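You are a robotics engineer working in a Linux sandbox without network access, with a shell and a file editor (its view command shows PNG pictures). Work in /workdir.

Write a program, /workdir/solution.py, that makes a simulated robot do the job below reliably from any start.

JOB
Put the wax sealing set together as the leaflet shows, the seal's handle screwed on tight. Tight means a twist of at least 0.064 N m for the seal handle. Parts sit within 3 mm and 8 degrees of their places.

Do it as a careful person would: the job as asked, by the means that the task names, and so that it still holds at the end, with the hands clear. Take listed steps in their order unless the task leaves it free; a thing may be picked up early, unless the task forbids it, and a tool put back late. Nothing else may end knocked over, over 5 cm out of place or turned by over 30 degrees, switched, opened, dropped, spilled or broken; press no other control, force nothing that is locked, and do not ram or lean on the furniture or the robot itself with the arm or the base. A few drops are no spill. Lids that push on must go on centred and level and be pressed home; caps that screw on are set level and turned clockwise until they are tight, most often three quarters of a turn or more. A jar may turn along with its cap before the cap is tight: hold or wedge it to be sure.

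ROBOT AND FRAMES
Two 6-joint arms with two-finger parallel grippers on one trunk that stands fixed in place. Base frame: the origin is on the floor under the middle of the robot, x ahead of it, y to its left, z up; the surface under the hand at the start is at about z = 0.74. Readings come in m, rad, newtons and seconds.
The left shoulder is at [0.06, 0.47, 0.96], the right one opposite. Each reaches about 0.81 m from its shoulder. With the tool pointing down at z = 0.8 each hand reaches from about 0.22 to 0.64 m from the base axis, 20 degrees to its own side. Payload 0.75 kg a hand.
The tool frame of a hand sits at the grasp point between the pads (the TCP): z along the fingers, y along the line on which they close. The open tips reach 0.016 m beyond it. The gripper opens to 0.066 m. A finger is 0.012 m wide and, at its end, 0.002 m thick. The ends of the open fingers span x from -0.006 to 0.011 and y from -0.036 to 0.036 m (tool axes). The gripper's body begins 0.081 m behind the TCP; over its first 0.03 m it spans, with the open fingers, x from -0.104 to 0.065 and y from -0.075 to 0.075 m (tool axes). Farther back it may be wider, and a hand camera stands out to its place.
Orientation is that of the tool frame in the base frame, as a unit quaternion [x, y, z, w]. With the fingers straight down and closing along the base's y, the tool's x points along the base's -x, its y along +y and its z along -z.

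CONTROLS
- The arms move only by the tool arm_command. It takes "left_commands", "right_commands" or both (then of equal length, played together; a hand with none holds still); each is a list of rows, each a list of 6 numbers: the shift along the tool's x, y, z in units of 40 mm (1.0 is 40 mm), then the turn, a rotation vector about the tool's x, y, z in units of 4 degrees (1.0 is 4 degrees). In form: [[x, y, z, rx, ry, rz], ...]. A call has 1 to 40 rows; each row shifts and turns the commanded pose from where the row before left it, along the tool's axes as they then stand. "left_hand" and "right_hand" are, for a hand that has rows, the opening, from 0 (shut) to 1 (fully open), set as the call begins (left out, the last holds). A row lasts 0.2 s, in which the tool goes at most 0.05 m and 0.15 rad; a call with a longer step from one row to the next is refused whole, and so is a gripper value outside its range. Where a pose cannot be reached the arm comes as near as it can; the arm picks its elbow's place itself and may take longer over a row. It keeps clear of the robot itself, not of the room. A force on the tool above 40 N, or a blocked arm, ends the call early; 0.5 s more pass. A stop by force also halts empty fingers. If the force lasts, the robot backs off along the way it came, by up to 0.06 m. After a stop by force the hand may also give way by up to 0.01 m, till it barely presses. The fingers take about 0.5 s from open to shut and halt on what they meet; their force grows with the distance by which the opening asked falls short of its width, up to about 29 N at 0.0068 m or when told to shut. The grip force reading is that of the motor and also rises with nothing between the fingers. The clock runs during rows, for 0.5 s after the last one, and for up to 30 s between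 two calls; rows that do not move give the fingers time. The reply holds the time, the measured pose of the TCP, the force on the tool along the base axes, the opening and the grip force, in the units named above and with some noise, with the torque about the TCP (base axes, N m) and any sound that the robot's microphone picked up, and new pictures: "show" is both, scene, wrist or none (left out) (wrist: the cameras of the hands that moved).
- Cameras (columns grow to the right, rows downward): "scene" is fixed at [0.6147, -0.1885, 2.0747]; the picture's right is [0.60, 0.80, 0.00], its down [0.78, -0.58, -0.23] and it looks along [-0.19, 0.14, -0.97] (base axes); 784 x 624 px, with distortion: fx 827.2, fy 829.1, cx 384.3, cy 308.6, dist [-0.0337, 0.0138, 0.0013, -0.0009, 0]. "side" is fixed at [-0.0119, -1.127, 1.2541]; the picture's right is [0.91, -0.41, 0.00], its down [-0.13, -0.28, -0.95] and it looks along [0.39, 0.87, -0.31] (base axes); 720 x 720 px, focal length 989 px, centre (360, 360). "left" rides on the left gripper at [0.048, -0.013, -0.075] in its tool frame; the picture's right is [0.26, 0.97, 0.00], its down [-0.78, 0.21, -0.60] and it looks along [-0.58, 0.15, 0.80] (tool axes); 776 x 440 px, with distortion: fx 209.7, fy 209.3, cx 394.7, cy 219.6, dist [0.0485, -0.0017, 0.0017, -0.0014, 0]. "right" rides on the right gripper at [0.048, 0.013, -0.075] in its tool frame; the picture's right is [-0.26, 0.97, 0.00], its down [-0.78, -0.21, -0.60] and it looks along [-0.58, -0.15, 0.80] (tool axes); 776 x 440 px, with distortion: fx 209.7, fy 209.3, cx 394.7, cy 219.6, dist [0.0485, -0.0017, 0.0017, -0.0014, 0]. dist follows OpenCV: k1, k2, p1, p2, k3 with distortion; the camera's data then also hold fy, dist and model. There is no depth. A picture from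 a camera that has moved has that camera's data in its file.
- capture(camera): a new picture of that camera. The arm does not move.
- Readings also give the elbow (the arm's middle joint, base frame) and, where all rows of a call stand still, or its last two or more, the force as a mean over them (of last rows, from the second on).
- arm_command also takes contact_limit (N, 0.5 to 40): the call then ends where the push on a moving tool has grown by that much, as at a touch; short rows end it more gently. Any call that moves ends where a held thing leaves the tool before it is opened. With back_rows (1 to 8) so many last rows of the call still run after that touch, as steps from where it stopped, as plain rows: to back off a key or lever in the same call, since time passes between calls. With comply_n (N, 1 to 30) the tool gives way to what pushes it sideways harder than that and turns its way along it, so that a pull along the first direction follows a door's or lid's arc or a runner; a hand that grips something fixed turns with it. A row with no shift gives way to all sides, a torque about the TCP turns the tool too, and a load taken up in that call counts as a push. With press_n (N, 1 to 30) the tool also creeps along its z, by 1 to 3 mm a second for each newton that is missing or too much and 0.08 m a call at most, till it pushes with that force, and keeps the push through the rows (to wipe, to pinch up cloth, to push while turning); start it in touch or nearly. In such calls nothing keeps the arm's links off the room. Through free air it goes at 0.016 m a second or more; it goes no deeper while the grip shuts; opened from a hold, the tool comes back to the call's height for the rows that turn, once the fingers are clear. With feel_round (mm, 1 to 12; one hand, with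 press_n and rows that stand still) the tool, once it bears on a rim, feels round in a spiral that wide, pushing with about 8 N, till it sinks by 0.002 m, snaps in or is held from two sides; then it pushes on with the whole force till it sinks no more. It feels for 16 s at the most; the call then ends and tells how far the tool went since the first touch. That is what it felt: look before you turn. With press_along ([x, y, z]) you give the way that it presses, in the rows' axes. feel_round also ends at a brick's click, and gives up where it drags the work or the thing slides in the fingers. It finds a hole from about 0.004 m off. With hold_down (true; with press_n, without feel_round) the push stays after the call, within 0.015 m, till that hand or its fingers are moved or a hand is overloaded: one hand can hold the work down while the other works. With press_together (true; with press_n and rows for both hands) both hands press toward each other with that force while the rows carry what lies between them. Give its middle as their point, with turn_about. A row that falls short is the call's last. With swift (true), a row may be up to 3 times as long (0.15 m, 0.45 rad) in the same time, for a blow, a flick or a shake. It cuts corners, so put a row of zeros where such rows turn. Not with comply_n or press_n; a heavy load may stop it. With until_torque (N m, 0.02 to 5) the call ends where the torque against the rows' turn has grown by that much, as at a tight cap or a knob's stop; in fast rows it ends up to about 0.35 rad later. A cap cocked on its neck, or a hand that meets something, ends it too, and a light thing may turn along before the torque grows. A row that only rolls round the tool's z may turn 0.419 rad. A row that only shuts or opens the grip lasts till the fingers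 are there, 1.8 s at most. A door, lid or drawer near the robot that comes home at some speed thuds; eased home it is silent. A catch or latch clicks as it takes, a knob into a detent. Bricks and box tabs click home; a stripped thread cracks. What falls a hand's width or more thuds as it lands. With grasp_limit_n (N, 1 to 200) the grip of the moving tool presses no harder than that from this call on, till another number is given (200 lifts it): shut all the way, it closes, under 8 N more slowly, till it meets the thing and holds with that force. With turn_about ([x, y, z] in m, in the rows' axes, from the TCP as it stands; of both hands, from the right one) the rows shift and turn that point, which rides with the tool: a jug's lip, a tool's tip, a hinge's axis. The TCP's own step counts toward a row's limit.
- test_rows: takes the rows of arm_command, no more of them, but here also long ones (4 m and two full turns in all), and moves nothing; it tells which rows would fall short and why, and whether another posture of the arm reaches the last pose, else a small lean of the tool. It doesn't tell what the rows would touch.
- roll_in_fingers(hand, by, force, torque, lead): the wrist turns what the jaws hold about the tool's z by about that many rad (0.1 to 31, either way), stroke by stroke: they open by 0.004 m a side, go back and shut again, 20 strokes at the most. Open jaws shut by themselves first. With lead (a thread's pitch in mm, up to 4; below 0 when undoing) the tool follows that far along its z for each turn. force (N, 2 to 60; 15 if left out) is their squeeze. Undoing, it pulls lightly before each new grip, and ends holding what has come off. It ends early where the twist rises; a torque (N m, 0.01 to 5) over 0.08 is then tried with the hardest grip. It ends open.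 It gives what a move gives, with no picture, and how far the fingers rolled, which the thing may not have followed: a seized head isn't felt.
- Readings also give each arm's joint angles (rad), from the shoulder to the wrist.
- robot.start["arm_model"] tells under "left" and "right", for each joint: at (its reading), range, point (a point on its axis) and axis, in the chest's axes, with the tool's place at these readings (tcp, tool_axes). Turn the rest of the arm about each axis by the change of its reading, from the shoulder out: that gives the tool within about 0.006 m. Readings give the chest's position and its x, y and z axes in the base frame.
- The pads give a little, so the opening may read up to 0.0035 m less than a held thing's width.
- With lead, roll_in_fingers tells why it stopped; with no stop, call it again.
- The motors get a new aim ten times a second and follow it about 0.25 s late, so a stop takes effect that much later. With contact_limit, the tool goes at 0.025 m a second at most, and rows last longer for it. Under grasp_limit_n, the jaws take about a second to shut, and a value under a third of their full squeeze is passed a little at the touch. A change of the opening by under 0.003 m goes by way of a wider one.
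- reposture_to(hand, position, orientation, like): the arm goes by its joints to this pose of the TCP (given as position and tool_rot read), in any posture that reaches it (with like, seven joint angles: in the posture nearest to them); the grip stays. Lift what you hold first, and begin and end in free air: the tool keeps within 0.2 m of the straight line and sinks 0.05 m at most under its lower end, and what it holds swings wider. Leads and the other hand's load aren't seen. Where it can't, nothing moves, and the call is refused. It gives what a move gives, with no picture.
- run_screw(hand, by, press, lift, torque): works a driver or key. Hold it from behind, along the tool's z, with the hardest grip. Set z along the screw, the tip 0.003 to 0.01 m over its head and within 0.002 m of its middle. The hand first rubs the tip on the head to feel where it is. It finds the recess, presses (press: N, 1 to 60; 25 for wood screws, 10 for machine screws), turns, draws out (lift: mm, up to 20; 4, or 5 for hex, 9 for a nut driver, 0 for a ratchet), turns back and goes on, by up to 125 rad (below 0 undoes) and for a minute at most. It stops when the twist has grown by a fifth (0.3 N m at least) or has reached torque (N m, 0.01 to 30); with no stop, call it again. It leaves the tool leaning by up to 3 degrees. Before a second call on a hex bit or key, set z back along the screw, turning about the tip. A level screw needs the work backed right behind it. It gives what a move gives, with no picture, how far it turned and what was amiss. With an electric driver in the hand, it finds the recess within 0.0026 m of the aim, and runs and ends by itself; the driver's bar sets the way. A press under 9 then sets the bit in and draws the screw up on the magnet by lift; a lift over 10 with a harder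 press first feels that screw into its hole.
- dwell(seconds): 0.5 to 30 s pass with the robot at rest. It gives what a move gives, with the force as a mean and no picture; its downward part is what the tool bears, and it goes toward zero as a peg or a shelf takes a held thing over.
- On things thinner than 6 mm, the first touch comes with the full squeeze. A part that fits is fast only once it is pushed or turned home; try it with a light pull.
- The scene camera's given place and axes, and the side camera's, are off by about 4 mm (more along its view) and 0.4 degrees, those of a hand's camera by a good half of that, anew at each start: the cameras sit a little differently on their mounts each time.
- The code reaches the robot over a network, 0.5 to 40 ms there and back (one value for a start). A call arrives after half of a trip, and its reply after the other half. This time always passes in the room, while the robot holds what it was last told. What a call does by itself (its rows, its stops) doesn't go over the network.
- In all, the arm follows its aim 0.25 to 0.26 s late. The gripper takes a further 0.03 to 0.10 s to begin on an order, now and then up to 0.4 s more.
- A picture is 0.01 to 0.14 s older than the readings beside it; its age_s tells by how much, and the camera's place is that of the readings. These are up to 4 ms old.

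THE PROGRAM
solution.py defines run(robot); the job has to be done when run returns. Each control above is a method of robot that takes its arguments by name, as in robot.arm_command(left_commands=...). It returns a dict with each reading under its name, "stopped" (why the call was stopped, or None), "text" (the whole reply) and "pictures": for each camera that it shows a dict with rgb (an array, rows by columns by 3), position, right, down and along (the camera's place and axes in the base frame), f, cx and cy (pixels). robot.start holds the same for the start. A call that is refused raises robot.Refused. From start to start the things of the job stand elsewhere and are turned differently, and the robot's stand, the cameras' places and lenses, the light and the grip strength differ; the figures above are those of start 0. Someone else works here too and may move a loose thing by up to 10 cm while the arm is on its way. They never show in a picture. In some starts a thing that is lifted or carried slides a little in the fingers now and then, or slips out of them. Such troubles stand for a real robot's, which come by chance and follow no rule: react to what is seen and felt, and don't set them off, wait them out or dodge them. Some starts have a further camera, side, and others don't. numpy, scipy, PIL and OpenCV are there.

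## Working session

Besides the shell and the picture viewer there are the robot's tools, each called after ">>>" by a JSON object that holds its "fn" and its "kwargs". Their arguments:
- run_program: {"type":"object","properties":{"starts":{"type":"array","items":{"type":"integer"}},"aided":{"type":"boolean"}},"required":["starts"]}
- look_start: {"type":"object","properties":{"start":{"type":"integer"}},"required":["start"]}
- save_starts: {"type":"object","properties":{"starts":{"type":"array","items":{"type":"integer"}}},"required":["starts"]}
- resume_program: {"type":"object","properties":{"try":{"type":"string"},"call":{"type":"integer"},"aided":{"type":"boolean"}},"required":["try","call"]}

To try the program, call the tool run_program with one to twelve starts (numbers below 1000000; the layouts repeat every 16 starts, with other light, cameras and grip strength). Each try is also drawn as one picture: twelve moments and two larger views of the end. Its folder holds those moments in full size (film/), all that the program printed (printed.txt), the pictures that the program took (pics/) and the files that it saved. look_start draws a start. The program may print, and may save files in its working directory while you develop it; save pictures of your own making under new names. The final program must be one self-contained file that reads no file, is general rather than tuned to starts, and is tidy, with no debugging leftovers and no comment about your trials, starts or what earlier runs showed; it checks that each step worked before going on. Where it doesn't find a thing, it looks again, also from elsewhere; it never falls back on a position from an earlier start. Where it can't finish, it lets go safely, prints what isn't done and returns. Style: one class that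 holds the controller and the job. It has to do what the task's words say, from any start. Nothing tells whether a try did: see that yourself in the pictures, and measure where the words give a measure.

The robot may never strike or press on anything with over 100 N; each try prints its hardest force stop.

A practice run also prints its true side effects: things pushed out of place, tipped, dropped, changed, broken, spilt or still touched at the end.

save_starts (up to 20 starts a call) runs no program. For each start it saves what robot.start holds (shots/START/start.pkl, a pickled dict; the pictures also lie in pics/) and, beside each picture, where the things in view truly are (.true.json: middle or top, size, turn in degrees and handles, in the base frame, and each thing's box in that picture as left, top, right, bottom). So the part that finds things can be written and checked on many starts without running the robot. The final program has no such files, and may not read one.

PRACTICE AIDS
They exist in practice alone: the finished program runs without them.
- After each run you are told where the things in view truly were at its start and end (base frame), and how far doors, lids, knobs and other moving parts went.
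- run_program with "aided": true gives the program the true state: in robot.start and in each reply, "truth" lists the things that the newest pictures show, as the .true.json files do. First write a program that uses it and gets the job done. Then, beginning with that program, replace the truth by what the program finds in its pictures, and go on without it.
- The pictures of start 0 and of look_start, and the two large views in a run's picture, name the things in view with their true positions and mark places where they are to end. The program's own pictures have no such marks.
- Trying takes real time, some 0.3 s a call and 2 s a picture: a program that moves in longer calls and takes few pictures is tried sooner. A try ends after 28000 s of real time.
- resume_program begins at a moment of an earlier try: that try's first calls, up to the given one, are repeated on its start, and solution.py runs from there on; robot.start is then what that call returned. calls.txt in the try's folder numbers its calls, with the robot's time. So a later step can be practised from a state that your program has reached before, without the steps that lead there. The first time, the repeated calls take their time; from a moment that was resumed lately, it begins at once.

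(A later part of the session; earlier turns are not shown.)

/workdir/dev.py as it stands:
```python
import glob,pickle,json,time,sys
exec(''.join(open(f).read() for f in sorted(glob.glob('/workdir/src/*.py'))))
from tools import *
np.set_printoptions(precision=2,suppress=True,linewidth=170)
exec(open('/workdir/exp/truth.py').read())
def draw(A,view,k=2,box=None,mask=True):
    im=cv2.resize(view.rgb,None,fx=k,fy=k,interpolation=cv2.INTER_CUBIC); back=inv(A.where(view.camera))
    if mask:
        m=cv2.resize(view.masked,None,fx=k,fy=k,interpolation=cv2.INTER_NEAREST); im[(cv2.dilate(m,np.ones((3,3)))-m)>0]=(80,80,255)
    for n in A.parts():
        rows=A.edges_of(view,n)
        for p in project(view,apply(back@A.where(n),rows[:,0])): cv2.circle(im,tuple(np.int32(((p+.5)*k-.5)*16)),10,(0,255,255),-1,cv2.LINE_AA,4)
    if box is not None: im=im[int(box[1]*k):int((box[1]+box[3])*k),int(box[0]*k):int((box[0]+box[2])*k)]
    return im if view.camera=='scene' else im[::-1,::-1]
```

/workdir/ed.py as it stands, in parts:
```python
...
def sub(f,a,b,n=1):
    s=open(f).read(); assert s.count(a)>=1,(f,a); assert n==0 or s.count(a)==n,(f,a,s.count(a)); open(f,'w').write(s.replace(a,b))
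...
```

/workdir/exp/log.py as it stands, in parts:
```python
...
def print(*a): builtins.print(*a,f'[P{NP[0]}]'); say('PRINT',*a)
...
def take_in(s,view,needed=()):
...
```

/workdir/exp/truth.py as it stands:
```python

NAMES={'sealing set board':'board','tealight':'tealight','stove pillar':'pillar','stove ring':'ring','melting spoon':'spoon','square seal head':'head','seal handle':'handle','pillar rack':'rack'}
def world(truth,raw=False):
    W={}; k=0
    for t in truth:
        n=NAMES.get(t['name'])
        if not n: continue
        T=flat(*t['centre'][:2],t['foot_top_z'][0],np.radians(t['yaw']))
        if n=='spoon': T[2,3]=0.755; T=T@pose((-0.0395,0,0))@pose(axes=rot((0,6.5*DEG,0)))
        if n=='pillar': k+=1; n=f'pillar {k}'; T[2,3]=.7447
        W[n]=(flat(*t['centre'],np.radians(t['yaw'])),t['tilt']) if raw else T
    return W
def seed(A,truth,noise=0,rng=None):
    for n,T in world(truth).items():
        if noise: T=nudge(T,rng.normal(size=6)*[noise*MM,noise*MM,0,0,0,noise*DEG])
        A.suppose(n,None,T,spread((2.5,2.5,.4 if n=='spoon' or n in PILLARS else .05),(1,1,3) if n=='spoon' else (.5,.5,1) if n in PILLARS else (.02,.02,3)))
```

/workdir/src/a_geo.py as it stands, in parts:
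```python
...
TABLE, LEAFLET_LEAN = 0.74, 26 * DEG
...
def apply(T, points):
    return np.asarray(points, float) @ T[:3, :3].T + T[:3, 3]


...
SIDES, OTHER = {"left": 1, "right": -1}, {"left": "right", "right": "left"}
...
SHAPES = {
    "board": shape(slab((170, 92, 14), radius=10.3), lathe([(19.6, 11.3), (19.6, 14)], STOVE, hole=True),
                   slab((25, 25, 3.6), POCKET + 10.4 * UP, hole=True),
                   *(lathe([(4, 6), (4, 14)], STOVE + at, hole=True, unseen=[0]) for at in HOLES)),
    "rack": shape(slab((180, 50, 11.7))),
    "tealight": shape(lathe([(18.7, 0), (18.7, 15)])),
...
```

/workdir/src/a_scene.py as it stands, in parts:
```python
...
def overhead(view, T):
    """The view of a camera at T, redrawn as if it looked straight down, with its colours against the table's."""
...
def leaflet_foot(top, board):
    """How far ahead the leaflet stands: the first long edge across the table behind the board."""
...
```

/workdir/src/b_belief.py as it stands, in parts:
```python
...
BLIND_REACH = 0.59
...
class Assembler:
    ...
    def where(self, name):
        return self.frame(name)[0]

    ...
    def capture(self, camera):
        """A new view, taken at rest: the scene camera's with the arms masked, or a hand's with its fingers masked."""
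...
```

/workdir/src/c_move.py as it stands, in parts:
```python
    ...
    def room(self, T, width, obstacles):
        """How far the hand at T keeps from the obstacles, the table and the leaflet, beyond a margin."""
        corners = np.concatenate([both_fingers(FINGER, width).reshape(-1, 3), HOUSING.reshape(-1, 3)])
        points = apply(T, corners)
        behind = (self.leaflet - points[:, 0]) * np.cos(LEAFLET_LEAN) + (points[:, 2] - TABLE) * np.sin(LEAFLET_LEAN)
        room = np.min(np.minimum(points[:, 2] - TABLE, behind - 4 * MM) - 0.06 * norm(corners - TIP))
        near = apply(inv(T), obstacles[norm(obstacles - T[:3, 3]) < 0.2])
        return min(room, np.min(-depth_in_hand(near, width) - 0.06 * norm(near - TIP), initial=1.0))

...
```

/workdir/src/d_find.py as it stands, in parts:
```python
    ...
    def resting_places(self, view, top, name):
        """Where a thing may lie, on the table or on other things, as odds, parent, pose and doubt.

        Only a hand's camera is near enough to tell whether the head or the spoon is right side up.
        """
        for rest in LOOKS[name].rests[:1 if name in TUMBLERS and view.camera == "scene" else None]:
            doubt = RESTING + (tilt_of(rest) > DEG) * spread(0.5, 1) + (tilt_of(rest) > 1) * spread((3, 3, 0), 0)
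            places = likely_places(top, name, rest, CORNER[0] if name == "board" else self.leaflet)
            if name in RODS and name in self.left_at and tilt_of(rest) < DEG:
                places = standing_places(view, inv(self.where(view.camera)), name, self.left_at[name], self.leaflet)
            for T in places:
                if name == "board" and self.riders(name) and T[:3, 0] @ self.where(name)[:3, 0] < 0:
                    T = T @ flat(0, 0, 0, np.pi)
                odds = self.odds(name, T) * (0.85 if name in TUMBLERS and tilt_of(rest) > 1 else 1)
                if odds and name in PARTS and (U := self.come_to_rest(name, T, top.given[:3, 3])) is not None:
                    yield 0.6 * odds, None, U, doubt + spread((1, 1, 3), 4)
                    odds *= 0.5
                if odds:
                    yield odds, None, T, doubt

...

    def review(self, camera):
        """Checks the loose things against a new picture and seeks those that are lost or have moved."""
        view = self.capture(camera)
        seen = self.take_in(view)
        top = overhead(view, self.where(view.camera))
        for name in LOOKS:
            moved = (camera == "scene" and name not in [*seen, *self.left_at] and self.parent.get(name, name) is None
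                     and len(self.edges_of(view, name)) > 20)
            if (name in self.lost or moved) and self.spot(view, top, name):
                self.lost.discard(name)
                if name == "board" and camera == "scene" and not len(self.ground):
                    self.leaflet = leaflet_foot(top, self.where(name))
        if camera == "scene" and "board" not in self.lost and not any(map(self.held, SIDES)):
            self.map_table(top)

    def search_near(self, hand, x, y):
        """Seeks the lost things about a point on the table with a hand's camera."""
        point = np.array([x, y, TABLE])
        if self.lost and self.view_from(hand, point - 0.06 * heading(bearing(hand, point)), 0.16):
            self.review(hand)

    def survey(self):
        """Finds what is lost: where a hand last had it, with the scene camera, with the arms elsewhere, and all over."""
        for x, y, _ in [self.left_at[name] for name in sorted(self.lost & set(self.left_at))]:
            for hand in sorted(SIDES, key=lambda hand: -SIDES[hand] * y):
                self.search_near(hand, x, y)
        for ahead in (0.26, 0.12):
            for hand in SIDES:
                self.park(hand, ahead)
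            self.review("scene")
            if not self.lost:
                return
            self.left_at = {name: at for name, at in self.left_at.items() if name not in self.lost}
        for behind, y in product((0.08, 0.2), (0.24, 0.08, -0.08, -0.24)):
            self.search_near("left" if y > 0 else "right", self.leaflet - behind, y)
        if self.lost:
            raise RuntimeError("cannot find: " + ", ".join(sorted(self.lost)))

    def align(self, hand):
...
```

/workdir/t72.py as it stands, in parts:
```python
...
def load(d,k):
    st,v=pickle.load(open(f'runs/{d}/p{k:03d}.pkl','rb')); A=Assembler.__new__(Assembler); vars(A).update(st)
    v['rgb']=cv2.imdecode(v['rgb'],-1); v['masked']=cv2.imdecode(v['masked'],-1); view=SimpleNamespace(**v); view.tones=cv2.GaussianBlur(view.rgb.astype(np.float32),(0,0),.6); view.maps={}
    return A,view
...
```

```bash
cd /workdir; cat src/b_belief.py src/f_job.py
```

```text
# ------------------------------------------------------------------ the controller and the job

# The belief has six numbers for each of these.
BLOCKS = [hand + suffix for hand in SIDES for suffix in (" joints", "", " camera")] + ["scene", *SHAPES]
SLOT = {name: slice(6 * i, 6 * i + 6) for i, name in enumerate(BLOCKS)}
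# Doubts of a pose: of any fit, of a thing at rest, and after what may befall a part or a hand.
FIT_DOUBT, NO_DOUBT, RESTING = spread(0.1, 0.1), spread(0, 0), spread((2, 2, 0.1), (0.05, 0.05, 3))
SHIFTED, SLID = spread((4, 4, 0.3), (0.3, 0.3, 6)), spread((2.5, 0.3, 2.5), (1, 7, 1))
JOLTED, SWAYED = spread(3, 5), spread(3, 0.5)
# Shares of a thing's edges that a picture shows; a faint thing shows only so many of them at best.
ABSENT, FOUND, PLAIN, FAINT = 0.42, 0.55, 0.75, {"tealight": 0.8}
# Room kept on the way, the fingers' play before a grasp and after it, and their opening between strokes (m).
CLEARANCE, PLAY, RELEASE, STROKE_OPENING = 0.016, 0.019, 0.014, 0.04
# How far ahead the hands may go over the table until the leaflet has been seen (m).
BLIND_REACH = 0.59
# Costs in planning: of a joint near its end or a part left overturned, and of a pillar stood up on the bare table.
AWKWARD, WOBBLY = 20.0, 2.0
# The twist that counts as firm, twice what the job asks, and the wrist's own share of the reading (N m).
FIRM_TWIST, ROLL_FRICTION = 0.14, 0.03
# How hard the hand bears down on the seal while it turns the handle (N).
PRESS = 6.0


class Assembler:
    """The controller and the job. A step that fails raises RuntimeError, and is tried again.

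    The belief is a tree: local holds each thing's pose in the frame of its parent (a hand, the board, the rack,
    or None for the base), offset the errors of the joints' readings, and cov the doubt about them all.
    aim is what the joints are told, and lag and friction how far they stay behind it.
    """

    def __init__(self, robot):
        self.robot, self.reply = robot, robot.start
        self.rng = np.random.default_rng(0)
        self.local, self.parent = {}, {}
        self.cov = np.zeros((6 * len(BLOCKS),) * 2)
        self.offset = {hand: np.zeros(6) for hand in SIDES}
        self.joints = {hand: self.read_joints(hand) for hand in SIDES}
        self.aim = {hand: self.joints[hand].copy() for hand in SIDES}
        self.lag = {hand: SAG.copy() for hand in SIDES}
        self.friction = {hand: FRICTION.copy() for hand in SIDES}
        self.way = {hand: np.zeros(6) for hand in SIDES}
        self.failed_at = {hand: [] for hand in SIDES}
        for hand in SIDES:
            self.suppose(hand, None, pose(), spread(1, 0.2))
            self.suppose(hand + " camera", hand, MOUNTS[hand], spread(2.3, 0.2))
            self.loosen(hand + " joints", np.diag(np.repeat([1.2, 2.8], 3) * DEG) ** 2)
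        self.suppose("scene", None, make_view(robot.start["pictures"]["scene"]).given, spread((4, 4, 7), 0.4))
        self.calibrated, self.aligned = set(), set()
        self.lost, self.doubted, self.missed, self.left_at = set(SHAPES), set(), [], {}
        self.fumbles, self.turned, self.tight = 0, 0.0, False
        self.clutter, self.ground, self.leaflet = np.zeros((0, 3)), np.zeros((0, 3)), BLIND_REACH

    # -------------------------------------------------------------- the belief

    def suppose(self, name, parent, T, doubt):
        """Forgets what was known of a thing and takes it to be at T in its parent's frame."""
        self.local[name], self.parent[name] = T, parent
        self.cov[SLOT[name]] = self.cov[:, SLOT[name]] = 0
        self.loosen(name, doubt)

    def loosen(self, name, doubt):
        self.cov[SLOT[name], SLOT[name]] += doubt

    def frame(self, name):
        """A thing's pose in the base frame, and how it moves (at the base's origin) with the belief."""
        J = np.zeros((6, len(self.cov)))
        if name is None:
            return pose(), J
        if name in SIDES:
            q = self.joints[name] + self.offset[name]
            outer, J[:, SLOT[name + " joints"]] = forward(name, q)[0], jacobian(name, q, np.zeros(3))
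        else:
            outer, J = self.frame(self.parent[name])
        T = outer @ self.local[name]
        J[:, SLOT[name]] = lever(-T[:3, 3]) @ np.kron(np.eye(2), outer[:3, :3])
        return T, J

    def where(self, name):
        return self.frame(name)[0]

    def relative(self, name, other):
        """A thing's pose in another's frame, and how a step of it there follows from the belief."""
        (T, J), (U, K) = self.frame(name), self.frame(other)
        return inv(U) @ T, np.kron(np.eye(2), U[:3, :3].T) @ lever(T[:3, 3]) @ (J - K)

    def attach(self, name, parent):
        """From now on the thing moves with this parent."""
        change = np.eye(len(self.cov))
        self.local[name], change[SLOT[name]] = self.relative(name, parent)
        self.parent[name], self.cov = parent, change @ self.cov @ change.T

    def relabel(self, name, turn):
        """Gives a part other axes, by a turn that leaves its shape as it is."""
        T, change = self.local[name], np.eye(len(self.cov))
        change[SLOT[name], SLOT[name]] = lever(T[:3, :3] @ turn[:3, 3])
        self.local[name], self.cov = T @ turn, change @ self.cov @ change.T

    def correct(self, name, other, found, information):
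        """Takes in that a thing is at the pose found in another's frame, with that information."""
        total = np.zeros(len(self.cov))
        for _ in range(3):
            T, J = self.relative(name, other)
            gain = self.cov @ J.T
            doubt = J @ gain + FIT_DOUBT
            change = gain @ np.linalg.solve(doubt, gap(T, found) + J @ total) - total
            total += change
            for hand in SIDES:
                self.offset[hand] += change[SLOT[hand + " joints"]]
            for thing in self.local:
                self.local[thing] = nudge(self.local[thing], change[SLOT[thing]])
        self.cov -= gain @ np.linalg.solve(np.eye(6) + information @ doubt, information) @ gain.T
        self.cov = (self.cov + self.cov.T) / 2

    def read_joints(self, hand):
        return backward(hand, pose(self.reply[hand + "_position"],
                                   Rotation.from_quat(self.reply[hand + "_tool_rot"]).as_matrix()))

    def width(self, hand):
        return self.reply[hand + "_grip_width"]

    def note_joints(self, hand, q):
        """The arm has gone to these readings; the farther it went, the less is known of its errors."""
        change = np.abs(q - self.joints[hand])
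        self.joints[hand] = q
        self.loosen(hand + " joints", np.diag(np.minimum(change, 0.6)) * (0.15 * DEG) ** 2)
        kept = np.exp(-change @ [2, 2, 1, 0.5, 0.5, 0.3])
        self.cov[SLOT[hand]] *= kept
        self.cov[:, SLOT[hand]] *= kept
        self.local[hand] = nudge(pose(), kept * gap(pose(), self.local[hand]))
        self.loosen(hand, (1 - kept ** 2) * spread(1, 0.2) + spread(0.1, 0.02))

    # -------------------------------------------------------------- seeing

    def parts(self):
        return [name for name in SHAPES if name in self.local]

    def edges_of(self, view, name, T=None):
        """The edge rows that the view should show of a thing, where it is believed to be or at T."""
        back = inv(self.where(view.camera))
        others = [(SHAPES[other], back @ self.where(other)) for other in self.parts() if other != name]
        return outline(view, SHAPES[name], back @ (self.where(name) if T is None else T), others)

    def measure(self, view, name, rows, extra=NO_DOUBT):
        """Fits a thing's edge rows to the picture, within the belief's doubt and an extra one (its or the hand's)."""
        T, J = self.relative(name, view.camera)
        loose = self.parent[view.camera] if extra is SWAYED else name
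        fit = locate(view, T, rows, J @ self.cov @ J.T + J[:, SLOT[loose]] @ extra @ J[:, SLOT[loose]].T, self.rng)
        fit.loose, fit.extra, fit.share = loose, extra, fit.share / FAINT.get(name, 1)
        return fit

    def accept(self, view, name, fit):
        self.loosen(fit.loose, fit.extra)
        self.correct(name, view.camera, fit.pose, fit.information)

    def turn_ring(self, view):
        """Only its three small holes tell how the ring is turned, so all turns are tried."""
        T, turns = self.relative("ring", view.camera)[0], np.arange(-60, 60) * DEG
        scores = edge_scores(view, np.array([T @ flat(0, 0, 0, turn) for turn in turns]), RING_HOLES, 1)
        if scores.max() > 1.15 * scores[np.abs(turns) < 2.5 * DEG].max() + 0.01:
            self.local["ring"] = self.local["ring"] @ flat(0, 0, 0, turns[scores.argmax()])

    def topple(self, view, name, fit):
        """Tries all the ways in which a fallen part may lie; gives a plainly better fit, or else this one."""
        camera, centre = self.where(view.camera), LOOKS[name].patches.mean(0)
        eye, middle, doubt = camera[:3, 3], apply(camera @ fit.pose, centre), spread((2.5, 2.5, 0.5), (1, 1, 8))
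        best, spot = fit, eye + (middle - eye) * (eye[2] - TABLE) / (eye[2] - middle[2])
        for rest, yaw in product(LOOKS[name].rests, np.arange(0, 360, 20) * DEG):
            anchor = apply(rest, centre)
            T = flat(*lifted(spot, eye, anchor[2])[:2], TABLE, yaw) @ pose(anchor * [-1, -1, 0]) @ rest
            other = self.fit_at(view, name, T, doubt)
            if other and other.share > best.share and other.count > fit.count / 2:
                best = other
        if best.share < max(0.7, fit.share + 0.1):
            return fit
        self.suppose(name, None, camera @ best.pose, doubt)
        return self.measure(view, name, self.edges_of(view, name))

    def turn_head(self, view):
        """Only its stud tells which way the head faces if it lies on its side, so both ways are tried."""
        T, flip = self.where("head"), pose(12 * MM * UP, rot((np.pi, 0, 0)))

        def share(U):
            rows = self.edges_of(view, "head", U)
            stud, seen = rows[rows[:, 0, 2] > 12.5 * MM], inv(self.where(view.camera)) @ U
            return locate(view, seen, stud, spread(0.5, 1), self.rng).share if len(stud) > 3 else 0.65

        if self.parent["head"] is None and abs(T[2, 2]) < 0.3 and share(T @ flip) > share(T) + 0.25:
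            self.relabel("head", flip)

    def take_in(self, view, needed=()):
        """Matches every part that the view shows enough of, the plainest first; gives those found.

        A needed part that fits poorly is sought more widely. A part on the board that does not show is doubted.
        """
        counts = {name: len(self.edges_of(view, name)) for name in self.parts()}
        found = []
        for name in sorted(counts, key=counts.get, reverse=True):
            if counts[name] < 20 or len(rows := self.edges_of(view, name)) < 20:
                continue
            fit = self.measure(view, name, rows)
            moved, upset = SLID if self.parent[name] in SIDES else SHIFTED, JOLTED if name in PARTS else SWAYED
            searches = [(NO_DOUBT, PLAIN, FOUND), (moved, 0.9, 0.6), (upset, 0.7, 0.7), (5 * moved, 0.7, PLAIN)]
            for extra, below, least in searches:
                if name in needed and fit.share < below:
                    wider = self.measure(view, name, rows, extra)
                    fit = wider if wider.share > max(fit.share + max(0.08, 12 / len(rows)), least) else fit
            fallen = name in needed and name in self.left_at and self.parent[name] is None
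            if name in TUMBLERS and fallen and fit.share < PLAIN:
                fit = self.topple(view, name, fit)
            if fit.share >= (FOUND if name in needed else PLAIN):
                self.accept(view, name, fit)
                if name == "ring" and name in needed:
                    self.turn_ring(view)
                if name == "head" and name in needed:
                    self.turn_head(view)
                self.doubted.discard(name)
                found.append(name)
            elif fit.share < ABSENT and len(rows) > 50 and self.parent[name] == "board":
                self.doubted.add(name)
        return found

    def find_fingers(self, view, hand):
        """Finds how the camera sits on the hand from the fingers' edges."""
        ends = both_fingers(FINGER_EDGES, self.width(hand)).reshape(-1, 2, 3)
        rows = np.array([(a + t * (b - a), unit(b - a), 0 * a) for a, b in ends for t in np.linspace(0, 1, 20)])
        fit = self.measure(view, hand, rows)
        if fit.share >= PLAIN:
            self.accept(view, hand, fit)
            self.calibrated.add(hand)

    def capture(self, camera):
        """A new view, taken at rest: the scene camera's with the arms masked, or a hand's with its fingers masked."""
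        self.take_reply(self.robot.dwell(seconds=0.5))
        view = make_view(self.robot.capture(camera=camera)["pictures"][camera])
        view.camera = camera + " camera" * (camera in SIDES)
        if camera in SIDES:
            self.note_joints(camera, backward(camera, view.given @ inv(MOUNTS[camera])))
            if camera not in self.calibrated:
                self.find_fingers(view, camera)
            for finger in apply(inv(self.local[view.camera]), both_fingers(FINGER, self.width(camera))):
                for k in range(len(finger) - 1):
                    mask_hull(view, finger[k:k + 2], 3)
        for hand in SIDES if camera == "scene" else ():
            back, joints = inv(self.where(camera)), forward(hand, self.joints[hand])[1]
            for box in [*HOUSING, *both_fingers(FINGER, self.width(hand))]:
                mask_hull(view, apply(back @ self.where(hand), box), 7)
            for link in (joints[1:3], joints[2:4], np.array([joints[4], apply(self.where(hand), -0.13 * UP)])):
                mask_hull(view, apply(back, link), 42)
        return view

    def look(self, hand, *needed, wanted=()):
        """Takes a picture with a hand's camera into the belief; it has to show the needed parts."""
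        if name := self.held(hand):
            if not self.holds(hand, name):
                raise RuntimeError(f"the {name} has slipped from the fingers")
            self.loosen(name, spread(0.15, 0.3))
        found = self.take_in(self.capture(hand), {*needed, *wanted})
        if missing := set(needed) - set(found):
            raise self.loss("not where it should be", *missing)
        return found

    def loss(self, trouble, *names):
        """Counts these things as lost, notes where they were missed, and gives the error to raise."""
        self.lost.update(names)
        self.missed += [(name, apply(self.where(name), LOOKS[name].patches.mean(0))[:2]) for name in names]
        return RuntimeError(f"{trouble}: {', '.join(sorted(names))}")

    # -------------------------------------------------------------- screwing

    def plan_strokes(self):
        """The hand, its grasp and its azimuths, in clockwise order, for the widest stroke about the handle."""
        at, obstacles, options = self.where("handle")[:3, 3], self.obstacles("handle"), []
        for hand, lean in product(SIDES, np.arange(0, 56, 5) * DEG):
            grasp = pointing(KNOB, 0, lean) @ pose(TIP - PAD)
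            azimuths = bearing(hand, at) + np.arange(90, -91, -5) * DEG
            poses = np.array([flat(*at, azimuth) @ grasp for azimuth in azimuths])
            clear = [self.room(T, STROKE_OPENING, obstacles) > 0 for T in poses]
            free = (self.strain(hand, poses, 0.17) < AWKWARD) & clear
            for run in np.split(azimuths[free], np.flatnonzero(np.diff(np.flatnonzero(free)) > 1) + 1):
                options.append((len(run) * (np.cos(lean) - 0.3), hand, grasp, run))
        _, hand, grasp, azimuths = max(options, key=lambda option: option[0])
        if len(azimuths) < 7:
            raise RuntimeError("no hand can turn the handle")
        return hand, grasp, azimuths

    def stroke(self, hand, steps, stride):
        """Grips the handle and turns it clockwise by steps of 5 degrees; gives whether it gets firm.

        It is firm at a high twist, or at half of that over four steps, as when weak fingers slip round it.
        The hand bears down until the fingers are open, so that it cannot lift the head out of its shallow pocket.
        """
        start, axis, lag = self.where(hand), pose(self.where("handle")[:3, 3]), self.lag[hand].copy()
        self.grip(hand, 0)
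        if not self.holds(hand, "handle"):
            raise RuntimeError("the fingers have missed the handle")
        made, twists, firm, push = 0, [0.0] * 4, False, PRESS
        while made < steps and not firm:
            turns = range(made, min(steps, made + (stride if twists[-1] < FIRM_TWIST / 2 else 1)) + 1)
            goals = np.array([axis @ flat(0, 0, 0, -5 * DEG * k) @ inv(axis) @ start for k in turns])
            since, *path = self.readings_for(hand, goals)
            self.follow(hand, path, push=push, since=since)
            push = np.clip(push + 0.3 * (PRESS - self.reply[hand + "_contact_force"][2]), PRESS, 3 * PRESS)
            made, T = turns[-1], self.where(hand)
            twists.append(-forward(hand, self.joints[hand])[0][:3, 2] @ self.reply[hand + "_ft_torque"] - ROLL_FRICTION)
            firm = twists[-1] >= FIRM_TWIST or np.mean(twists[-4:]) >= FIRM_TWIST / 2
            if twists[-1] < FIRM_TWIST / 2:
                miss = self.miss(hand, goals[-1], PAD) * [1, 1, 0, 1, 1, 1]
                self.lag[hand] += 0.6 * np.linalg.solve(jacobian(hand, self.joints[hand], apply(T, PAD)), miss)
        self.turned += 5 * DEG * made
        self.lag[hand] = lag
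        self.follow(hand, [self.joints[hand]], push=push - PRESS + 1)
        self.grip(hand, STROKE_OPENING)
        return firm

    def screw(self):
        """Turns the handle down stroke by stroke, until two strokes in a row find it firm at the thread's end.

        Short of that end it takes six in a row, as a leaning hand also feels it as a twist when it cants the handle.
        A board that turns along is a sign of firmness too.
        """
        hand, grasp, azimuths = self.plan_strokes()
        firm = 0

        def goal(azimuth):
            return flat(*self.where("handle")[:3, 3], azimuth) @ grasp

        def low():
            return self.local["handle"][2, 3] < HANDLE_HOME + 1.9 * MM or self.turned > THREAD - np.pi

        self.park(OTHER[hand])
        self.travel(hand, raised(goal(azimuths[0]), 0.04), STROKE_OPENING)
        self.look(hand, "handle", "board")
        self.glide(hand, raised(goal(azimuths[0]), 0.003), 0.006)
        self.look(hand, "handle", "board")
        ahead = azimuths
        while not self.tight:
            if not self.seated("handle") or not self.seated("head"):
                raise RuntimeError("the seal has left its place")
            if firm >= 6 or self.turned > THREAD + 4 * np.pi:
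                raise RuntimeError("the handle does not screw down")
            self.settle(hand, goal(ahead[0]), PAD, across=1, height=3, turn=2)
            board = self.where("board")
            signs = int(self.stroke(hand, len(ahead) - 1, 1 if firm else 2 if low() else 3))
            self.loosen("handle", spread((0.4, 0.4, 0.7), 0.5))
            self.loosen("board", spread((1.5, 1.5, 0), (0, 0, 3)))
            ahead = azimuths[len(azimuths) // 3:][:9] if signs else azimuths
            now = np.argmin([norm(gap(self.where(hand), goal(azimuth))[3:]) for azimuth in azimuths])
            shares = np.linspace(0, 1, int(abs(ahead[0] - azimuths[now]) / (6 * DEG)) + 3)[1:]
            back = [raised(goal(azimuths[now] + s * (ahead[0] - azimuths[now])), 0.03 * s * (1 - s)) for s in shares]
            self.follow(hand, [self.readings_for(hand, T) for T in back], 1)
            self.look(hand, "handle", "board")
            signs += wrap(yaw_of(board) - yaw_of(self.where("board"))) > 5 * DEG
            firm = firm + signs * (3 if self.turned > THREAD else 1) if signs else 0
            self.tight = firm >= 6 and low()
        self.lift_clear(hand, "handle")
        self.doubted = set(PARTS)

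    # -------------------------------------------------------------- the job

    def seated(self, name):
        """Whether a part is believed to sit in its place on the board."""
        if name in self.lost or self.parent[name] != "board":
            return False
        kind = PARTS[name]
        off = inv(kind.seats[0]) @ self.local[name]
        lowest = HANDLE_HOME - kind.seats[0, 2, 3] if name == "handle" else 0
        return (norm(off[:2, 3]) < 3.2 * MM and lowest - 3 * MM < off[2, 3] < 2.4 * MM and tilt_of(off) < 4 * DEG
                and (kind.turns < 20 * DEG or abs(wrap(yaw_of(off), kind.turns)) < 6 * DEG))

    def undone(self):
        """The parts that are not in their places, in the leaflet's order; the farthest pillar goes first."""
        if "board" not in self.local:
            return list(PARTS)
        board = self.where("board")
        pillars = sorted(PILLARS, key=lambda name: -(board @ PARTS[name].seats[0])[0, 3])
        return [name for name in ("tealight", *pillars, "ring", "spoon", "head", "handle") if not self.seated(name)]

    def fit(self, name):
        """Brings a part to its place on the board, or a stage nearer where no hand can do that in one go."""
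        seats = PARTS[name].seats
        if self.parent[name] not in SIDES:
            plan = self.plan(name, self.where(name), self.where("board") @ seats)
            if plan.cost > 2.5 and (stopover := self.plan_stopover(name, self.where(name))).cost + 0.5 < plan.cost:
                if self.take(name, stopover):
                    self.put(name, None, stopover.place)
                return
            if plan.cost == np.inf:
                raise self.loss("out of the hands' reach", name)
            if not self.take(name, plan):
                return
        plan = self.plan(name, None, self.where("board") @ seats)
        if plan.cost == np.inf or self.fumbles >= 2:
            return self.set_down(name)
        self.put(name, "board", seats[plan.end])
        if name == "handle":
            self.turned, self.tight = 0.0, False
        elif self.seated(name):
            self.suppose(name, "board", flat(*seats[0, :3, 3], yaw_of(self.local[name])), spread((0.4, 0.4, 0.15), 0.7))

    def inspect(self):
        """Looks the work over, from both sides if need be; a part that plainly is not in its place counts as lost.

        A part that another one covers is judged by that one.
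        """
        unseen = {name for name in self.doubted if self.seated(name) and not (name in COVER and self.seated(COVER[name]))}
        for name in unseen:
            self.loosen(name, spread((0.5, 0.5, 0.1), 1))
        self.doubted = set()
        for hand in SIDES:
            if unseen and self.view_from(hand, raised(self.where("board"), 0.03)[:3, 3], 0.09):
                unseen -= set(self.look(hand, "board", wanted=unseen))
        self.lost |= unseen & self.doubted
        self.doubted = set()

    def recover(self):
        """After a failed step: frees the hands of what they do not really hold, lifts them, and looks anew."""
        for hand in SIDES:
            self.failed_at[hand].append(self.where(hand))
            self.lag[hand] = SAG.copy()
            if (name := self.held(hand)) and not self.holds(hand, name):
                self.release(name, None)
                self.lost.add(name)
            elif name:
                self.lost.discard(name)
                self.fumbles += 1
            if not self.held(hand) and self.width(hand) < JAW - RELEASE:
                self.grip(hand, self.width(hand) + RELEASE)
            if (height := TABLE + 0.11 - apply(self.where(hand), TIP)[2]) > 0:
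                self.glide(hand, raised(self.where(hand), height), 0.01)
        self.survey()

    def advance(self):
        """Does the next thing that the job needs."""
        undone = self.undone()
        if self.lost:
            self.survey()
        elif hands := [hand for hand in SIDES if hand not in self.aligned]:
            self.align(hands[0])
        elif spare := [name for name in map(self.held, SIDES) if name and name not in undone[:1]]:
            self.set_down(spare[0])
        elif self.doubted and not any(map(self.held, SIDES)):
            self.inspect()
        elif undone:
            self.fit(undone[0])
        else:
            self.screw()

    def run(self):
        """Goes on step by step until the job is done, or until the troubles are too many or repeat."""
        failed, troubles = False, []
        for _ in range(60):
            done = self.tight and not (failed or self.lost or self.doubted or self.undone())
            if done or len(troubles) > 12 or troubles[-4:] == troubles[-1:] * 4 != []:
                break
            try:
                self.recover() if failed else self.advance()
                failed = False
            except (RuntimeError, ValueError, self.robot.Refused) as trouble:
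                print("Step failed:", trouble)
                failed, troubles = True, troubles + [str(trouble)]
        self.finish()

    def finish(self):
        """Lets go of what is still held, takes the hands away and tells what is not done."""
        for hand in SIDES:
            try:
                if name := self.held(hand):
                    self.set_down(name)
                self.park(hand)
            except (RuntimeError, ValueError, self.robot.Refused) as trouble:
                print(f"The {hand} hand could not withdraw:", trouble)
        undone = self.undone() + ["tightening the handle"] * (not self.tight)
        print("Not done: " + ", ".join(undone) if undone else "The set is together and the handle is tight.")


def run(robot):
    Assembler(robot).run()
```

```bash
cd /workdir; cat t61.py; cat mk.sh; cat ed.py; python3 - <<'E'
import json,glob
for f in sorted(glob.glob('shots/10[01]*/pics/000_scene.true.json'))[:16]:
    d=json.load(open(f))
    items=d if isinstance(d,list) else d.get('things',d)
    out=[]
    for t in items:
        if 'leaflet' in t.get('name','') or 'board' in t.get('name',''):
            out.append({k:t[k] for k in t if k!='box'})
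    print(f[6:10],out)
E
```

```text
from dev import *
def pic(f):
    p=json.load(open(f.replace('.png','.json'))); p['rgb']=cv2.imread(f)[...,::-1].copy(); return p
class Fake:
    Refused=KeyError
    def __init__(s,start): s.start=start
    def dwell(s,**k): return s.start
    def capture(s,**k): return s.start
def parked(f):
    st=dict(pickle.load(open('/workdir/shots/0/start.pkl','rb'))); st['pictures']={'scene':pic(f)}
    for h,s in SIDES.items(): st[h+'_position']=[.26,.465*s,.99]; st[h+'_tool_rot']=[0,1,0,0]
    return Assembler(Fake(st))
if __name__=='__main__':
    A=parked('runs/043_start306/pics/006_scene.png'); A.review('scene'); print(A.lost,A.where('tealight')[:3,3])
    v=A.capture('scene'); top=overhead(v,A.where('scene')); name='tealight'; A.lost.add(name); del A.local[name]
    rated=[(odds*A.rate(v,top,name,A.where(p)@T,RESTING if p else d),odds,p,T,d) for odds,p,T,d in [*A.own_places(name),*A.resting_places(v,top,name)]]
    for s,o,p,T,d in sorted(rated,key=lambda r:-r[0])[:5]:
        fit=A.fit_at(v,name,T,d); px=np.rint(project(top,apply(inv(top.given)@T,LOOKS[name].patches))).astype(int)
        print('%.2f odds %.2f share %.2f'%(s,o,fit.share),(T[:3,3]*1e3).round(),top.colours[px[:,1],px[:,0]].mean(0),top.rgb[px[:,1],px[:,0]].mean(0))
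#!/bin/sh
cd /workdir; cat src/*.py exp/truth.py exp/log.py "$@" > solution.py; python -m py_compile solution.py
G,S,B,C,D,H,J=['/workdir/src/'+x for x in('a_geo.py','a_scene.py','b_belief.py','c_move.py','d_find.py','e_hand.py','f_job.py')]
def sub(f,a,b,n=1):
    s=open(f).read(); assert s.count(a)>=1,(f,a); assert n==0 or s.count(a)==n,(f,a,s.count(a)); open(f,'w').write(s.replace(a,b))
def between(f,a,b,new):
    s=open(f).read(); i=s.index(a); j=s.index(b,i) if b else len(s); open(f,'w').write(s[:i]+new+s[j:])
1000 [{'name': 'sealing set board', 'centre': [0.49, -0.105, 0.747], 'size': [0.17, 0.092, 0.014], 'yaw': -106.0, 'tilt': 0, 'foot_top_z': [0.74, 0.754]}, {'name': 'sealing set leaflet', 'centre': [0.69, -0.091, 0.873], 'size': [0.42, 0.193, 0.265], 'yaw': -93.0, 'tilt': 0, 'foot_top_z': [0.74, 1.005]}]
1001 [{'name': 'sealing set board', 'centre': [0.542, 0.114, 0.747], 'size': [0.17, 0.092, 0.014], 'yaw': 96.0, 'tilt': 0, 'foot_top_z': [0.74, 0.754]}]
1002 [{'name': 'sealing set board', 'centre': [0.501, 0.007, 0.747], 'size': [0.17, 0.092, 0.014], 'yaw': 98.0, 'tilt': 0, 'foot_top_z': [0.74, 0.754]}, {'name': 'sealing set leaflet', 'centre': [0.688, -0.038, 0.873], 'size': [0.42, 0.193, 0.265], 'yaw': -89.0, 'tilt': 0, 'foot_top_z': [0.74, 1.005]}]
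1003 [{'name': 'sealing set board', 'centre': [0.513, -0.009, 0.747], 'size': [0.17, 0.092, 0.014], 'yaw': 93.0, 'tilt': 0, 'foot_top_z': [0.74, 0.754]}]
1004 [{'name': 'sealing set board', 'centre': [0.551, 0.059, 0.747], 'size': [0.17, 0.092, 0.014], 'yaw': -107.0, 'tilt': 0, 'foot_top_z': [0.74, 0.754]}]
1005 [{'name': 'sealing set board', 'centre': [0.583, 0.018, 0.747], 'size': [0.17, 0.092, 0.014], 'yaw': -90.0, 'tilt': 0, 'foot_top_z': [0.74, 0.754]}]
1006 [{'name': 'sealing set board', 'centre': [0.568, -0.005, 0.747], 'size': [0.17, 0.092, 0.014], 'yaw': -94.0, 'tilt': 0, 'foot_top_z': [0.74, 0.754]}]
1007 [{'name': 'sealing set board', 'centre': [0.506, -0.06, 0.747], 'size': [0.17, 0.092, 0.014], 'yaw': -84.0, 'tilt': 0, 'foot_top_z': [0.74, 0.754]}]
1008 [{'name': 'sealing set board', 'centre': [0.515, 0.005, 0.747], 'size': [0.17, 0.092, 0.014], 'yaw': -78.0, 'tilt': 0, 'foot_top_z': [0.74, 0.754]}, {'name': 'sealing set leaflet', 'centre': [0.699, -0.029, 0.873], 'size': [0.42, 0.193, 0.265], 'yaw': -90.0, 'tilt': 0, 'foot_top_z': [0.74, 1.005]}]
1009 [{'name': 'sealing set board', 'centre': [0.516, -0.025, 0.747], 'size': [0.17, 0.092, 0.014], 'yaw': -90.0, 'tilt': 0, 'foot_top_z': [0.74, 0.754]}, {'name': 'sealing set leaflet', 'centre': [0.695, -0.025, 0.873], 'size': [0.42, 0.193, 0.265], 'yaw': -90.0, 'tilt': 0, 'foot_top_z': [0.74, 1.005]}]
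1010 [{'name': 'sealing set board', 'centre': [0.509, -0.03, 0.747], 'size': [0.17, 0.092, 0.014], 'yaw': -87.0, 'tilt': 0, 'foot_top_z': [0.74, 0.754]}, {'name': 'sealing set leaflet', 'centre': [0.695, -0.025, 0.873], 'size': [0.42, 0.193, 0.265], 'yaw': -90.0, 'tilt': 0, 'foot_top_z': [0.74, 1.005]}]
1011 [{'name': 'sealing set board', 'centre': [0.481, -0.012, 0.747], 'size': [0.17, 0.092, 0.014], 'yaw': -91.0, 'tilt': 0, 'foot_top_z': [0.74, 0.754]}]
1012 [{'name': 'sealing set board', 'centre': [0.535, -0.053, 0.747], 'size': [0.17, 0.092, 0.014], 'yaw': -90.0, 'tilt': 0, 'foot_top_z': [0.74, 0.754]}]
1013 [{'name': 'sealing set board', 'centre': [0.491, -0.031, 0.747], 'size': [0.17, 0.092, 0.014], 'yaw': -86.0, 'tilt': 0, 'foot_top_z': [0.74, 0.754]}, {'name': 'sealing set leaflet', 'centre': [0.695, -0.025, 0.873], 'size': [0.42, 0.193, 0.265], 'yaw': -90.0, 'tilt': 0, 'foot_top_z': [0.74, 1.005]}]
1014 [{'name': 'sealing set board', 'centre': [0.524, -0.127, 0.747], 'size': [0.17, 0.092, 0.014], 'yaw': -81.0, 'tilt': 0, 'foot_top_z': [0.74, 0.754]}, {'name': 'sealing set leaflet', 'centre': [0.695, -0.125, 0.873], 'size': [0.42, 0.193, 0.265], 'yaw': -90.0, 'tilt': 0, 'foot_top_z': [0.74, 1.005]}]
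1015 [{'name': 'sealing set board', 'centre': [0.52, 0.003, 0.747], 'size': [0.17, 0.092, 0.014], 'yaw': -90.0, 'tilt': 0, 'foot_top_z': [0.74, 0.754]}, {'name': 'sealing set leaflet', 'centre': [0.685, -0.052, 0.873], 'size': [0.42, 0.193, 0.265], 'yaw': -88.0, 'tilt': 0, 'foot_top_z': [0.74, 1.005]}]
```

```bash
cd /workdir; export OMP_NUM_THREADS=1 OPENBLAS_NUM_THREADS=1; grep -n "LEAFLET_LEAN\|^FINGER\|^HOUSING" -A2 src/a_geo.py | head -30
python3 - <<'E'
from ed import *
sub(B,"""        self.clutter, self.ground, self.leaflet = np.zeros((0, 3)), np.zeros((0, 3)), BLIND_REACH
""","""        self.clutter, self.ground, self.leaflet, self.bays = np.zeros((0, 3)), np.zeros((0, 3)), BLIND_REACH, {}
""")
sub(C,'''        """How far the hand at T keeps from the obstacles, the table and the leaflet, beyond a margin."""
''','''        """How far the hand at T keeps from the obstacles, the table and the leaflet, beyond a margin.

        The leaflet counts as endless, but for bays about the parts that lie beside it.
        """
''')
sub(C,"""        points = apply(T, corners)
        behind = (self.leaflet - points[:, 0]) * np.cos(LEAFLET_LEAN) + (points[:, 2] - TABLE) * np.sin(LEAFLET_LEAN)
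""","""        points, foot = apply(T, corners), self.leaflet
        for x, y, _ in self.bays.values():
            foot = np.maximum(foot, x * (np.abs(points[:, 1] - y) < 0.05))
        behind = (foot - points[:, 0]) * np.cos(LEAFLET_LEAN) + (points[:, 2] - TABLE) * np.sin(LEAFLET_LEAN)
""")
sub(D,"""CORNER[0] if name == "board" else self.leaflet)""","""CORNER[0] if name == "board" else self.leaflet + top.beyond)""")
sub(D,'''    def review(self, camera):
        """Checks the loose things against a new picture and seeks those that are lost or have moved."""
        view = self.capture(camera)
        seen = self.take_in(view)
        top = overhead(view, self.where(view.camera))
''','''    def review(self, camera, beyond=0.0):
        """Seeks the things that are lost or have moved in a new picture, up to so far beyond the leaflet's foot."""
        view = self.capture(camera)
        seen = self.take_in(view)
        top = overhead(view, self.where(view.camera))
        top.beyond = beyond
''')
sub(D,'''                    self.leaflet = leaflet_foot(top, self.where(name))
''','''                    self.leaflet = leaflet_foot(top, self.where(name))
                if beyond:
                    self.bays[name] = max(apply(self.where(name), SHAPES[name].skin), key=lambda point: point[0])
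''')
sub(D,"def search_near(self, hand, x, y):","def search_near(self, hand, x, y, beyond=0.0):")
sub(D,"            self.review(hand)\n","            self.review(hand, beyond)\n")
sub(D,'''        for behind, y in product((0.08, 0.2), (0.24, 0.08, -0.08, -0.24)):
            self.search_near("left" if y > 0 else "right", self.leaflet - behind, y)
''','''        for behind, y in product((0.08, 0.2), (0.24, 0.08, -0.08, -0.24)):
            self.search_near("left" if y > 0 else "right", self.leaflet - behind, y)
        for y, hand in product((0.34, 0.22), SIDES):
            self.search_near(hand, self.leaflet - 0.02, y * SIDES[hand], beyond=0.08)
''')
E
./mk.sh; cat exp/log.py | head -60
```

```text
18:TABLE, LEAFLET_LEAN = 0.74, 26 * DEG
19-
20-
--
221:FINGER = np.array([[(7.7, 0, 16.6), (7.7, 2.6, 16.5), (-2, 2.6, 16.5), (-2, 0, 16.6)],
222-                   [(17.6, 4.5, -32), (17.6, 23, -32), (-19.5, 23, -32), (-19.5, 4.8, -32)],
223-                   [(23, 5, -42), (24, 28, -42), (-23, 28, -42), (-23, 5.8, -42)],
--
225:HOUSING = np.array([list(product(x, y, z)) for x, y, z in [
226-    ((-30, 30), (-75, 75), (-130, -72)), ((30, 65), (-36, 36), (-120, -72)), ((-112, -30), (-32, 32), (-145, -81))]]) * MM
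227:FINGER_EDGES = np.array([[(7.95, 3.2, 15), (13.6, 14.8, -12.6)], [(-3, 0.33, 13.9), (-21.7, 5.4, -38.3)]]) * MM
228-
229-


# ---- development logging
import pickle,functools,time,copy,traceback,builtins
np.set_printoptions(precision=1,suppress=True,linewidth=200)
LOG=open('log.txt','w'); DEPTH=[0]; NP=[0]; CALLS=[0]; REC=[]; NOTES=[]; T0=time.time(); SIM=[0]
def say(*a): builtins.print(' '*DEPTH[0]+' '.join(map(str,a)),file=LOG,flush=True)
def print(*a): builtins.print(*a,f'[P{NP[0]}]'); say('PRINT',*a)
def mmdeg(g): return np.array(g)*([1e3]*3+[57.3]*3)
def short(a):
    if isinstance(a,np.ndarray) and a.shape==(4,4): return str(a[:3,3]*1e3)+f'/{np.degrees(yaw_of(a)):.0f}/{np.degrees(tilt_of(a)):.0f}'
    if isinstance(a,np.ndarray): return str(a*1e3) if a.size<7 else f'..{len(a)}'
    if isinstance(a,float): return f'{a:.4g}'
    if isinstance(a,dict): return ' '.join(f'{k}={short(v)}' for k,v in a.items())
    if isinstance(a,SimpleNamespace): return '..' if hasattr(a,'rgb') else short(vars(a))
    if isinstance(a,(list,tuple)): return '..' if len(a)>3 else ','.join(map(short,a))
    return str(a)
def traced(name):
    f=getattr(Assembler,name)
    def g(s,*a,**k):
        say(f'>{name}',*map(short,a),short(k),f'#{CALLS[0]} t{SIM[0]:.0f}/{time.time()-T0:.0f}'); DEPTH[0]+=1
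        try: r=f(s,*a,**k)
        finally: DEPTH[0]-=1
        if r is not None: say(f'<{name}',short(r))
        return r
    setattr(Assembler,name,g)
def overlay(A,view,k=2):
    im=cv2.resize(view.rgb,None,fx=k,fy=k,interpolation=cv2.INTER_CUBIC); back=inv(A.where(view.camera))
    for n in A.parts():
        for p in project(view,apply(back@A.where(n),A.edges_of(view,n)[::2,0])): cv2.circle(im,tuple(np.int32(((p+.5)*k-.5)*16)),12,(0,255,255),-1,cv2.LINE_AA,4)
    return im if view.camera=='scene' else im[::-1,::-1]
class Spy:
    def __init__(s,r): s.r=r; s.start=r.start; s.truth=None; s.Refused=r.Refused
    def __getattr__(s,n):
        def f(**k):
            rep=getattr(s.r,n)(**k); CALLS[0]+=1; SIM[0]=rep.get('time',SIM[0])
            if rep.get('truth'): s.truth=rep['truth']
            if rep.get('stopped'): say('STOPPED',rep['stopped'])
            for l in rep['text'].split('\n'):
                if l.strip() and not l.startswith(('time','left_','right_','chest','truth','left joints allow','right joints allow')) and n!='capture': say('TEXT',l[:300])
            return rep
        return f
_take_in=Assembler.take_in; _measure=Assembler.measure; _accept=Assembler.accept; _send=Assembler.send; _creep=Assembler.creep; _spot=Assembler.spot; _follow=Assembler.follow; _plan=Assembler.plan; _init=Assembler.__init__; _finish=Assembler.finish
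def tag(name): return name[:3]+(name[-1] if name[-1].isdigit() else "")
def measure(s,view,name,rows,extra=NO_DOUBT):
    r=_measure(s,view,name,rows,extra); NOTES.append((f'{tag(name)}/{len(rows)}:' if extra is NO_DOUBT else '+')+f'{r.share*100:.0f}'); return r
def accept(s,view,name,fit):
    d=gap(s.relative(name,view.camera)[0],fit.pose); _accept(s,view,name,fit)
    if norm(d[:3])>2.5*MM or fit.extra.any(): NOTES.append(f'({norm(d[:3])*1e3:.0f}mm{"W" if fit.extra.any() else ""})')
def state_of(s):
    state={k:copy.deepcopy(v) for k,v in vars(s).items() if k not in('robot','view','reply')}; state['reply']={k:v for k,v in s.reply.items() if k!='pictures'}; return state
def brief(T): return f'{T[:3,3]*1e3} ax{np.degrees(T[:2,2])} yaw{np.degrees(yaw_of(T)):.1f}'
def take_in(s,view,needed=()):
    NP[0]+=1
    pickle.dump((state_of(s),{**{k:(cv2.imencode('.png',v)[1] if k in('rgb','masked') else v) for k,v in vars(view).items() if k not in('tones','maps')},'needed':needed,'truth':s.robot.truth}),open(f'p{NP[0]:03d}.pkl','wb'))
    r=_take_in(s,view,needed)
    say(f'P{NP[0]} #{CALLS[0]}',' '.join(NOTES).replace(' +','+').replace(' (','(')); NOTES.clear()
    h=view.camera.split()[0]; n=s.held(h) if h in SIDES else None
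    if n: say('  held',n,brief(s.local[n]),'on board',brief(inv(s.where('board'))@s.where(n)),'w',s.width(h))
    for n in needed:
```

>>> {"fn": "run_program", "kwargs": {"starts": [314]}}

```text
start 314: the program ran to its end; ended at 873 s after 687 calls; force stops 0; side effects: none; picture: runs/056_start314/film.png
truly, at the start (base frame, m): sealing set board middle [0.501, 0.007, 0.747], turned 98.0 degrees; tealight middle [0.537, 0.204, 0.747], turned 133.0 degrees; stove pillar middle [0.394, 0.152, 0.773], turned -90.0 degrees; stove pillar middle [0.393, 0.106, 0.773], turned -90.0 degrees; stove pillar middle [0.393, 0.06, 0.773], turned -90.0 degrees; stove ring middle [0.49, -0.186, 0.745], turned -171.0 degrees; melting spoon middle [0.383, -0.164, 0.748], turned -103.0 degrees; square seal head middle [0.375, 0.282, 0.75], turned -27.0 degrees; seal handle middle [0.382, -0.055, 0.773], turned 41.0 degrees; pillar rack middle [0.393, 0.083, 0.746], turned -90.0 degrees; letter-m type block middle [0.426, 0.33, 0.752], turned -87.0 degrees; sealing set leaflet middle [0.688, -0.038, 0.873], turned -89.0 degrees; daisy washi roll middle [0.379, -0.454, 0.747], turned -90.0 degrees; maple washi roll middle [0.306, -0.454, 0.755], turned -90.0 degrees; letter-u type block middle [0.511, 0.335, 0.752], turned -94.0 degrees; starry washi roll middle [0.452, -0.454, 0.747], turned -90.0 degrees
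truly, at the end (base frame, m): sealing set board middle [0.501, 0.007, 0.747], turned 97.0 degrees; tealight middle [0.505, -0.029, 0.759], turned 83.0 degrees; stove pillar middle [0.474, -0.032, 0.775], turned -112.0 degrees; stove pillar middle [0.524, -0.053, 0.775], turned -117.0 degrees; stove pillar middle [0.518, 0.0, 0.775], turned -93.0 degrees; stove ring middle [0.505, -0.029, 0.801], turned -144.0 degrees; melting spoon middle [0.524, 0.007, 0.805], turned 62.0 degrees; square seal head middle [0.494, 0.061, 0.761], turned 4.0 degrees; seal handle middle [0.494, 0.061, 0.797], turned 63.0 degrees; maple washi roll middle [0.306, -0.454, 0.755], turned -90.0 degrees; spotted washi roll middle [0.306, -0.527, 0.747], turned -90.0 degrees; letter-w type block middle [0.376, 0.483, 0.752], turned -86.0 degrees; locking wedge middle [0.361, 0.55, 0.75], turned -10.0 degrees; daisy washi roll middle [0.379, -0.454, 0.747], turned -90.0 degrees; letter-t type block middle [0.411, 0.41, 0.752], turned -85.0 degrees; maple washi roll middle [0.379, -0.527, 0.747], turned -90.0 degrees
The set is together and the handle is tight. [P95]
```

```bash
cd /workdir; cat runs/056_start314/printed.txt; grep -n "search_near\|spot\|>take \|>fit\|PRINT" runs/056_start314/log.txt | head -40 | cut -c1-200; cat src/*.py > solution.py; awk 'length>122' solution.py
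```

```text
The set is together and the handle is tight. [P95]
5: spot board (None, '[498.6   7.6 740. ] ax[-0. -0.] yaw97.8')
6: spot rack (None, '[390.1  83.4 740. ] ax[ 0. -0.] yaw89.4')
7: spot ring (None, '[ 486.8 -186.2  740. ] ax[-0.  0.] yaw69.0')
8: spot spoon (None, '[ 389.9 -126.2  755. ] ax[-1.2 -6.4] yaw-103.3')
9: spot tealight (None, '[536.5 204.9 740. ] ax[ 0. -0.] yaw-0.0')
10: spot handle (None, '[379.8 -54.3 740. ] ax[-0.  0.] yaw-0.0')
11: spot head (None, '[373.1 282.9 740. ] ax[-0. -0.] yaw61.5')
12: spot pillar 1 ('rack', '[390.7 152.4 744.7] ax[ 0. -0.] yaw89.4')
13: spot pillar 2 ('rack', '[390.3 106.4 744.7] ax[ 0. -0.] yaw89.4')
14: spot pillar 3 ('rack', '[389.9  60.4 744.7] ax[ 0. -0.] yaw89.4')
26:>fit tealight  #20 t67/40
28: >take tealight cost=0.8775 hand=left grasp=[-4.3 -1.1 25.7]/-165/155 width=0.0375 end=13 turn=[0. 0. 0.]/0/0  #20 t67/40
78:>fit pillar 2  #78 t134/88
80: >take pillar 2 cost=0.7725 hand=right grasp=[-3.8  2.2 47.7]/150/155 width=0.012 end=22 turn=[0. 0. 0.]/0/0  #78 t134/88
163:>fit pillar 3  #170 t230/163
165: >take pillar 3 cost=0.6209 hand=right grasp=[-3.8  2.2 47.7]/150/155 width=0.012 end=23 turn=[0. 0. 0.]/0/0  #170 t230/163
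205:>fit pillar 1  #217 t274/197
207: >take pillar 1 cost=0.6757 hand=left grasp=[ 0.8  2.9 47.7]/75/160 width=0.012 end=21 turn=[0. 0. 0.]/0/0  #217 t274/197
262:>fit ring  #280 t345/249
264: >take ring cost=0.2845 hand=right grasp=[14.3 25.8 21.7]/150/165 width=0.025 end=0 turn=[0. 0. 0.]/0/0  #280 t345/249
305:>fit spoon  #330 t406/292
307: >take spoon cost=1.329 hand=right grasp=[56.2  2.7 15.2]/-174/149 width=0.0114 end=0 turn=[0. 0. 0.]/0/0  #330 t406/292
354:>fit head  #387 t472/337
356: >take head cost=0.4049 hand=left grasp=[ 0.   0.1 24.9]/90/170 width=0.024 end=0 turn=[0. 0. 0.]/0/0  #387 t472/337
397:>fit handle  #436 t532/376
399: >take handle cost=0.2115 hand=left grasp=[-0.8  1.4 60.7]/120/165 width=0.0235 end=19 turn=[0. 0. 0.]/0/0  #436 t532/376
645:PRINT The set is together and the handle is tight.
```

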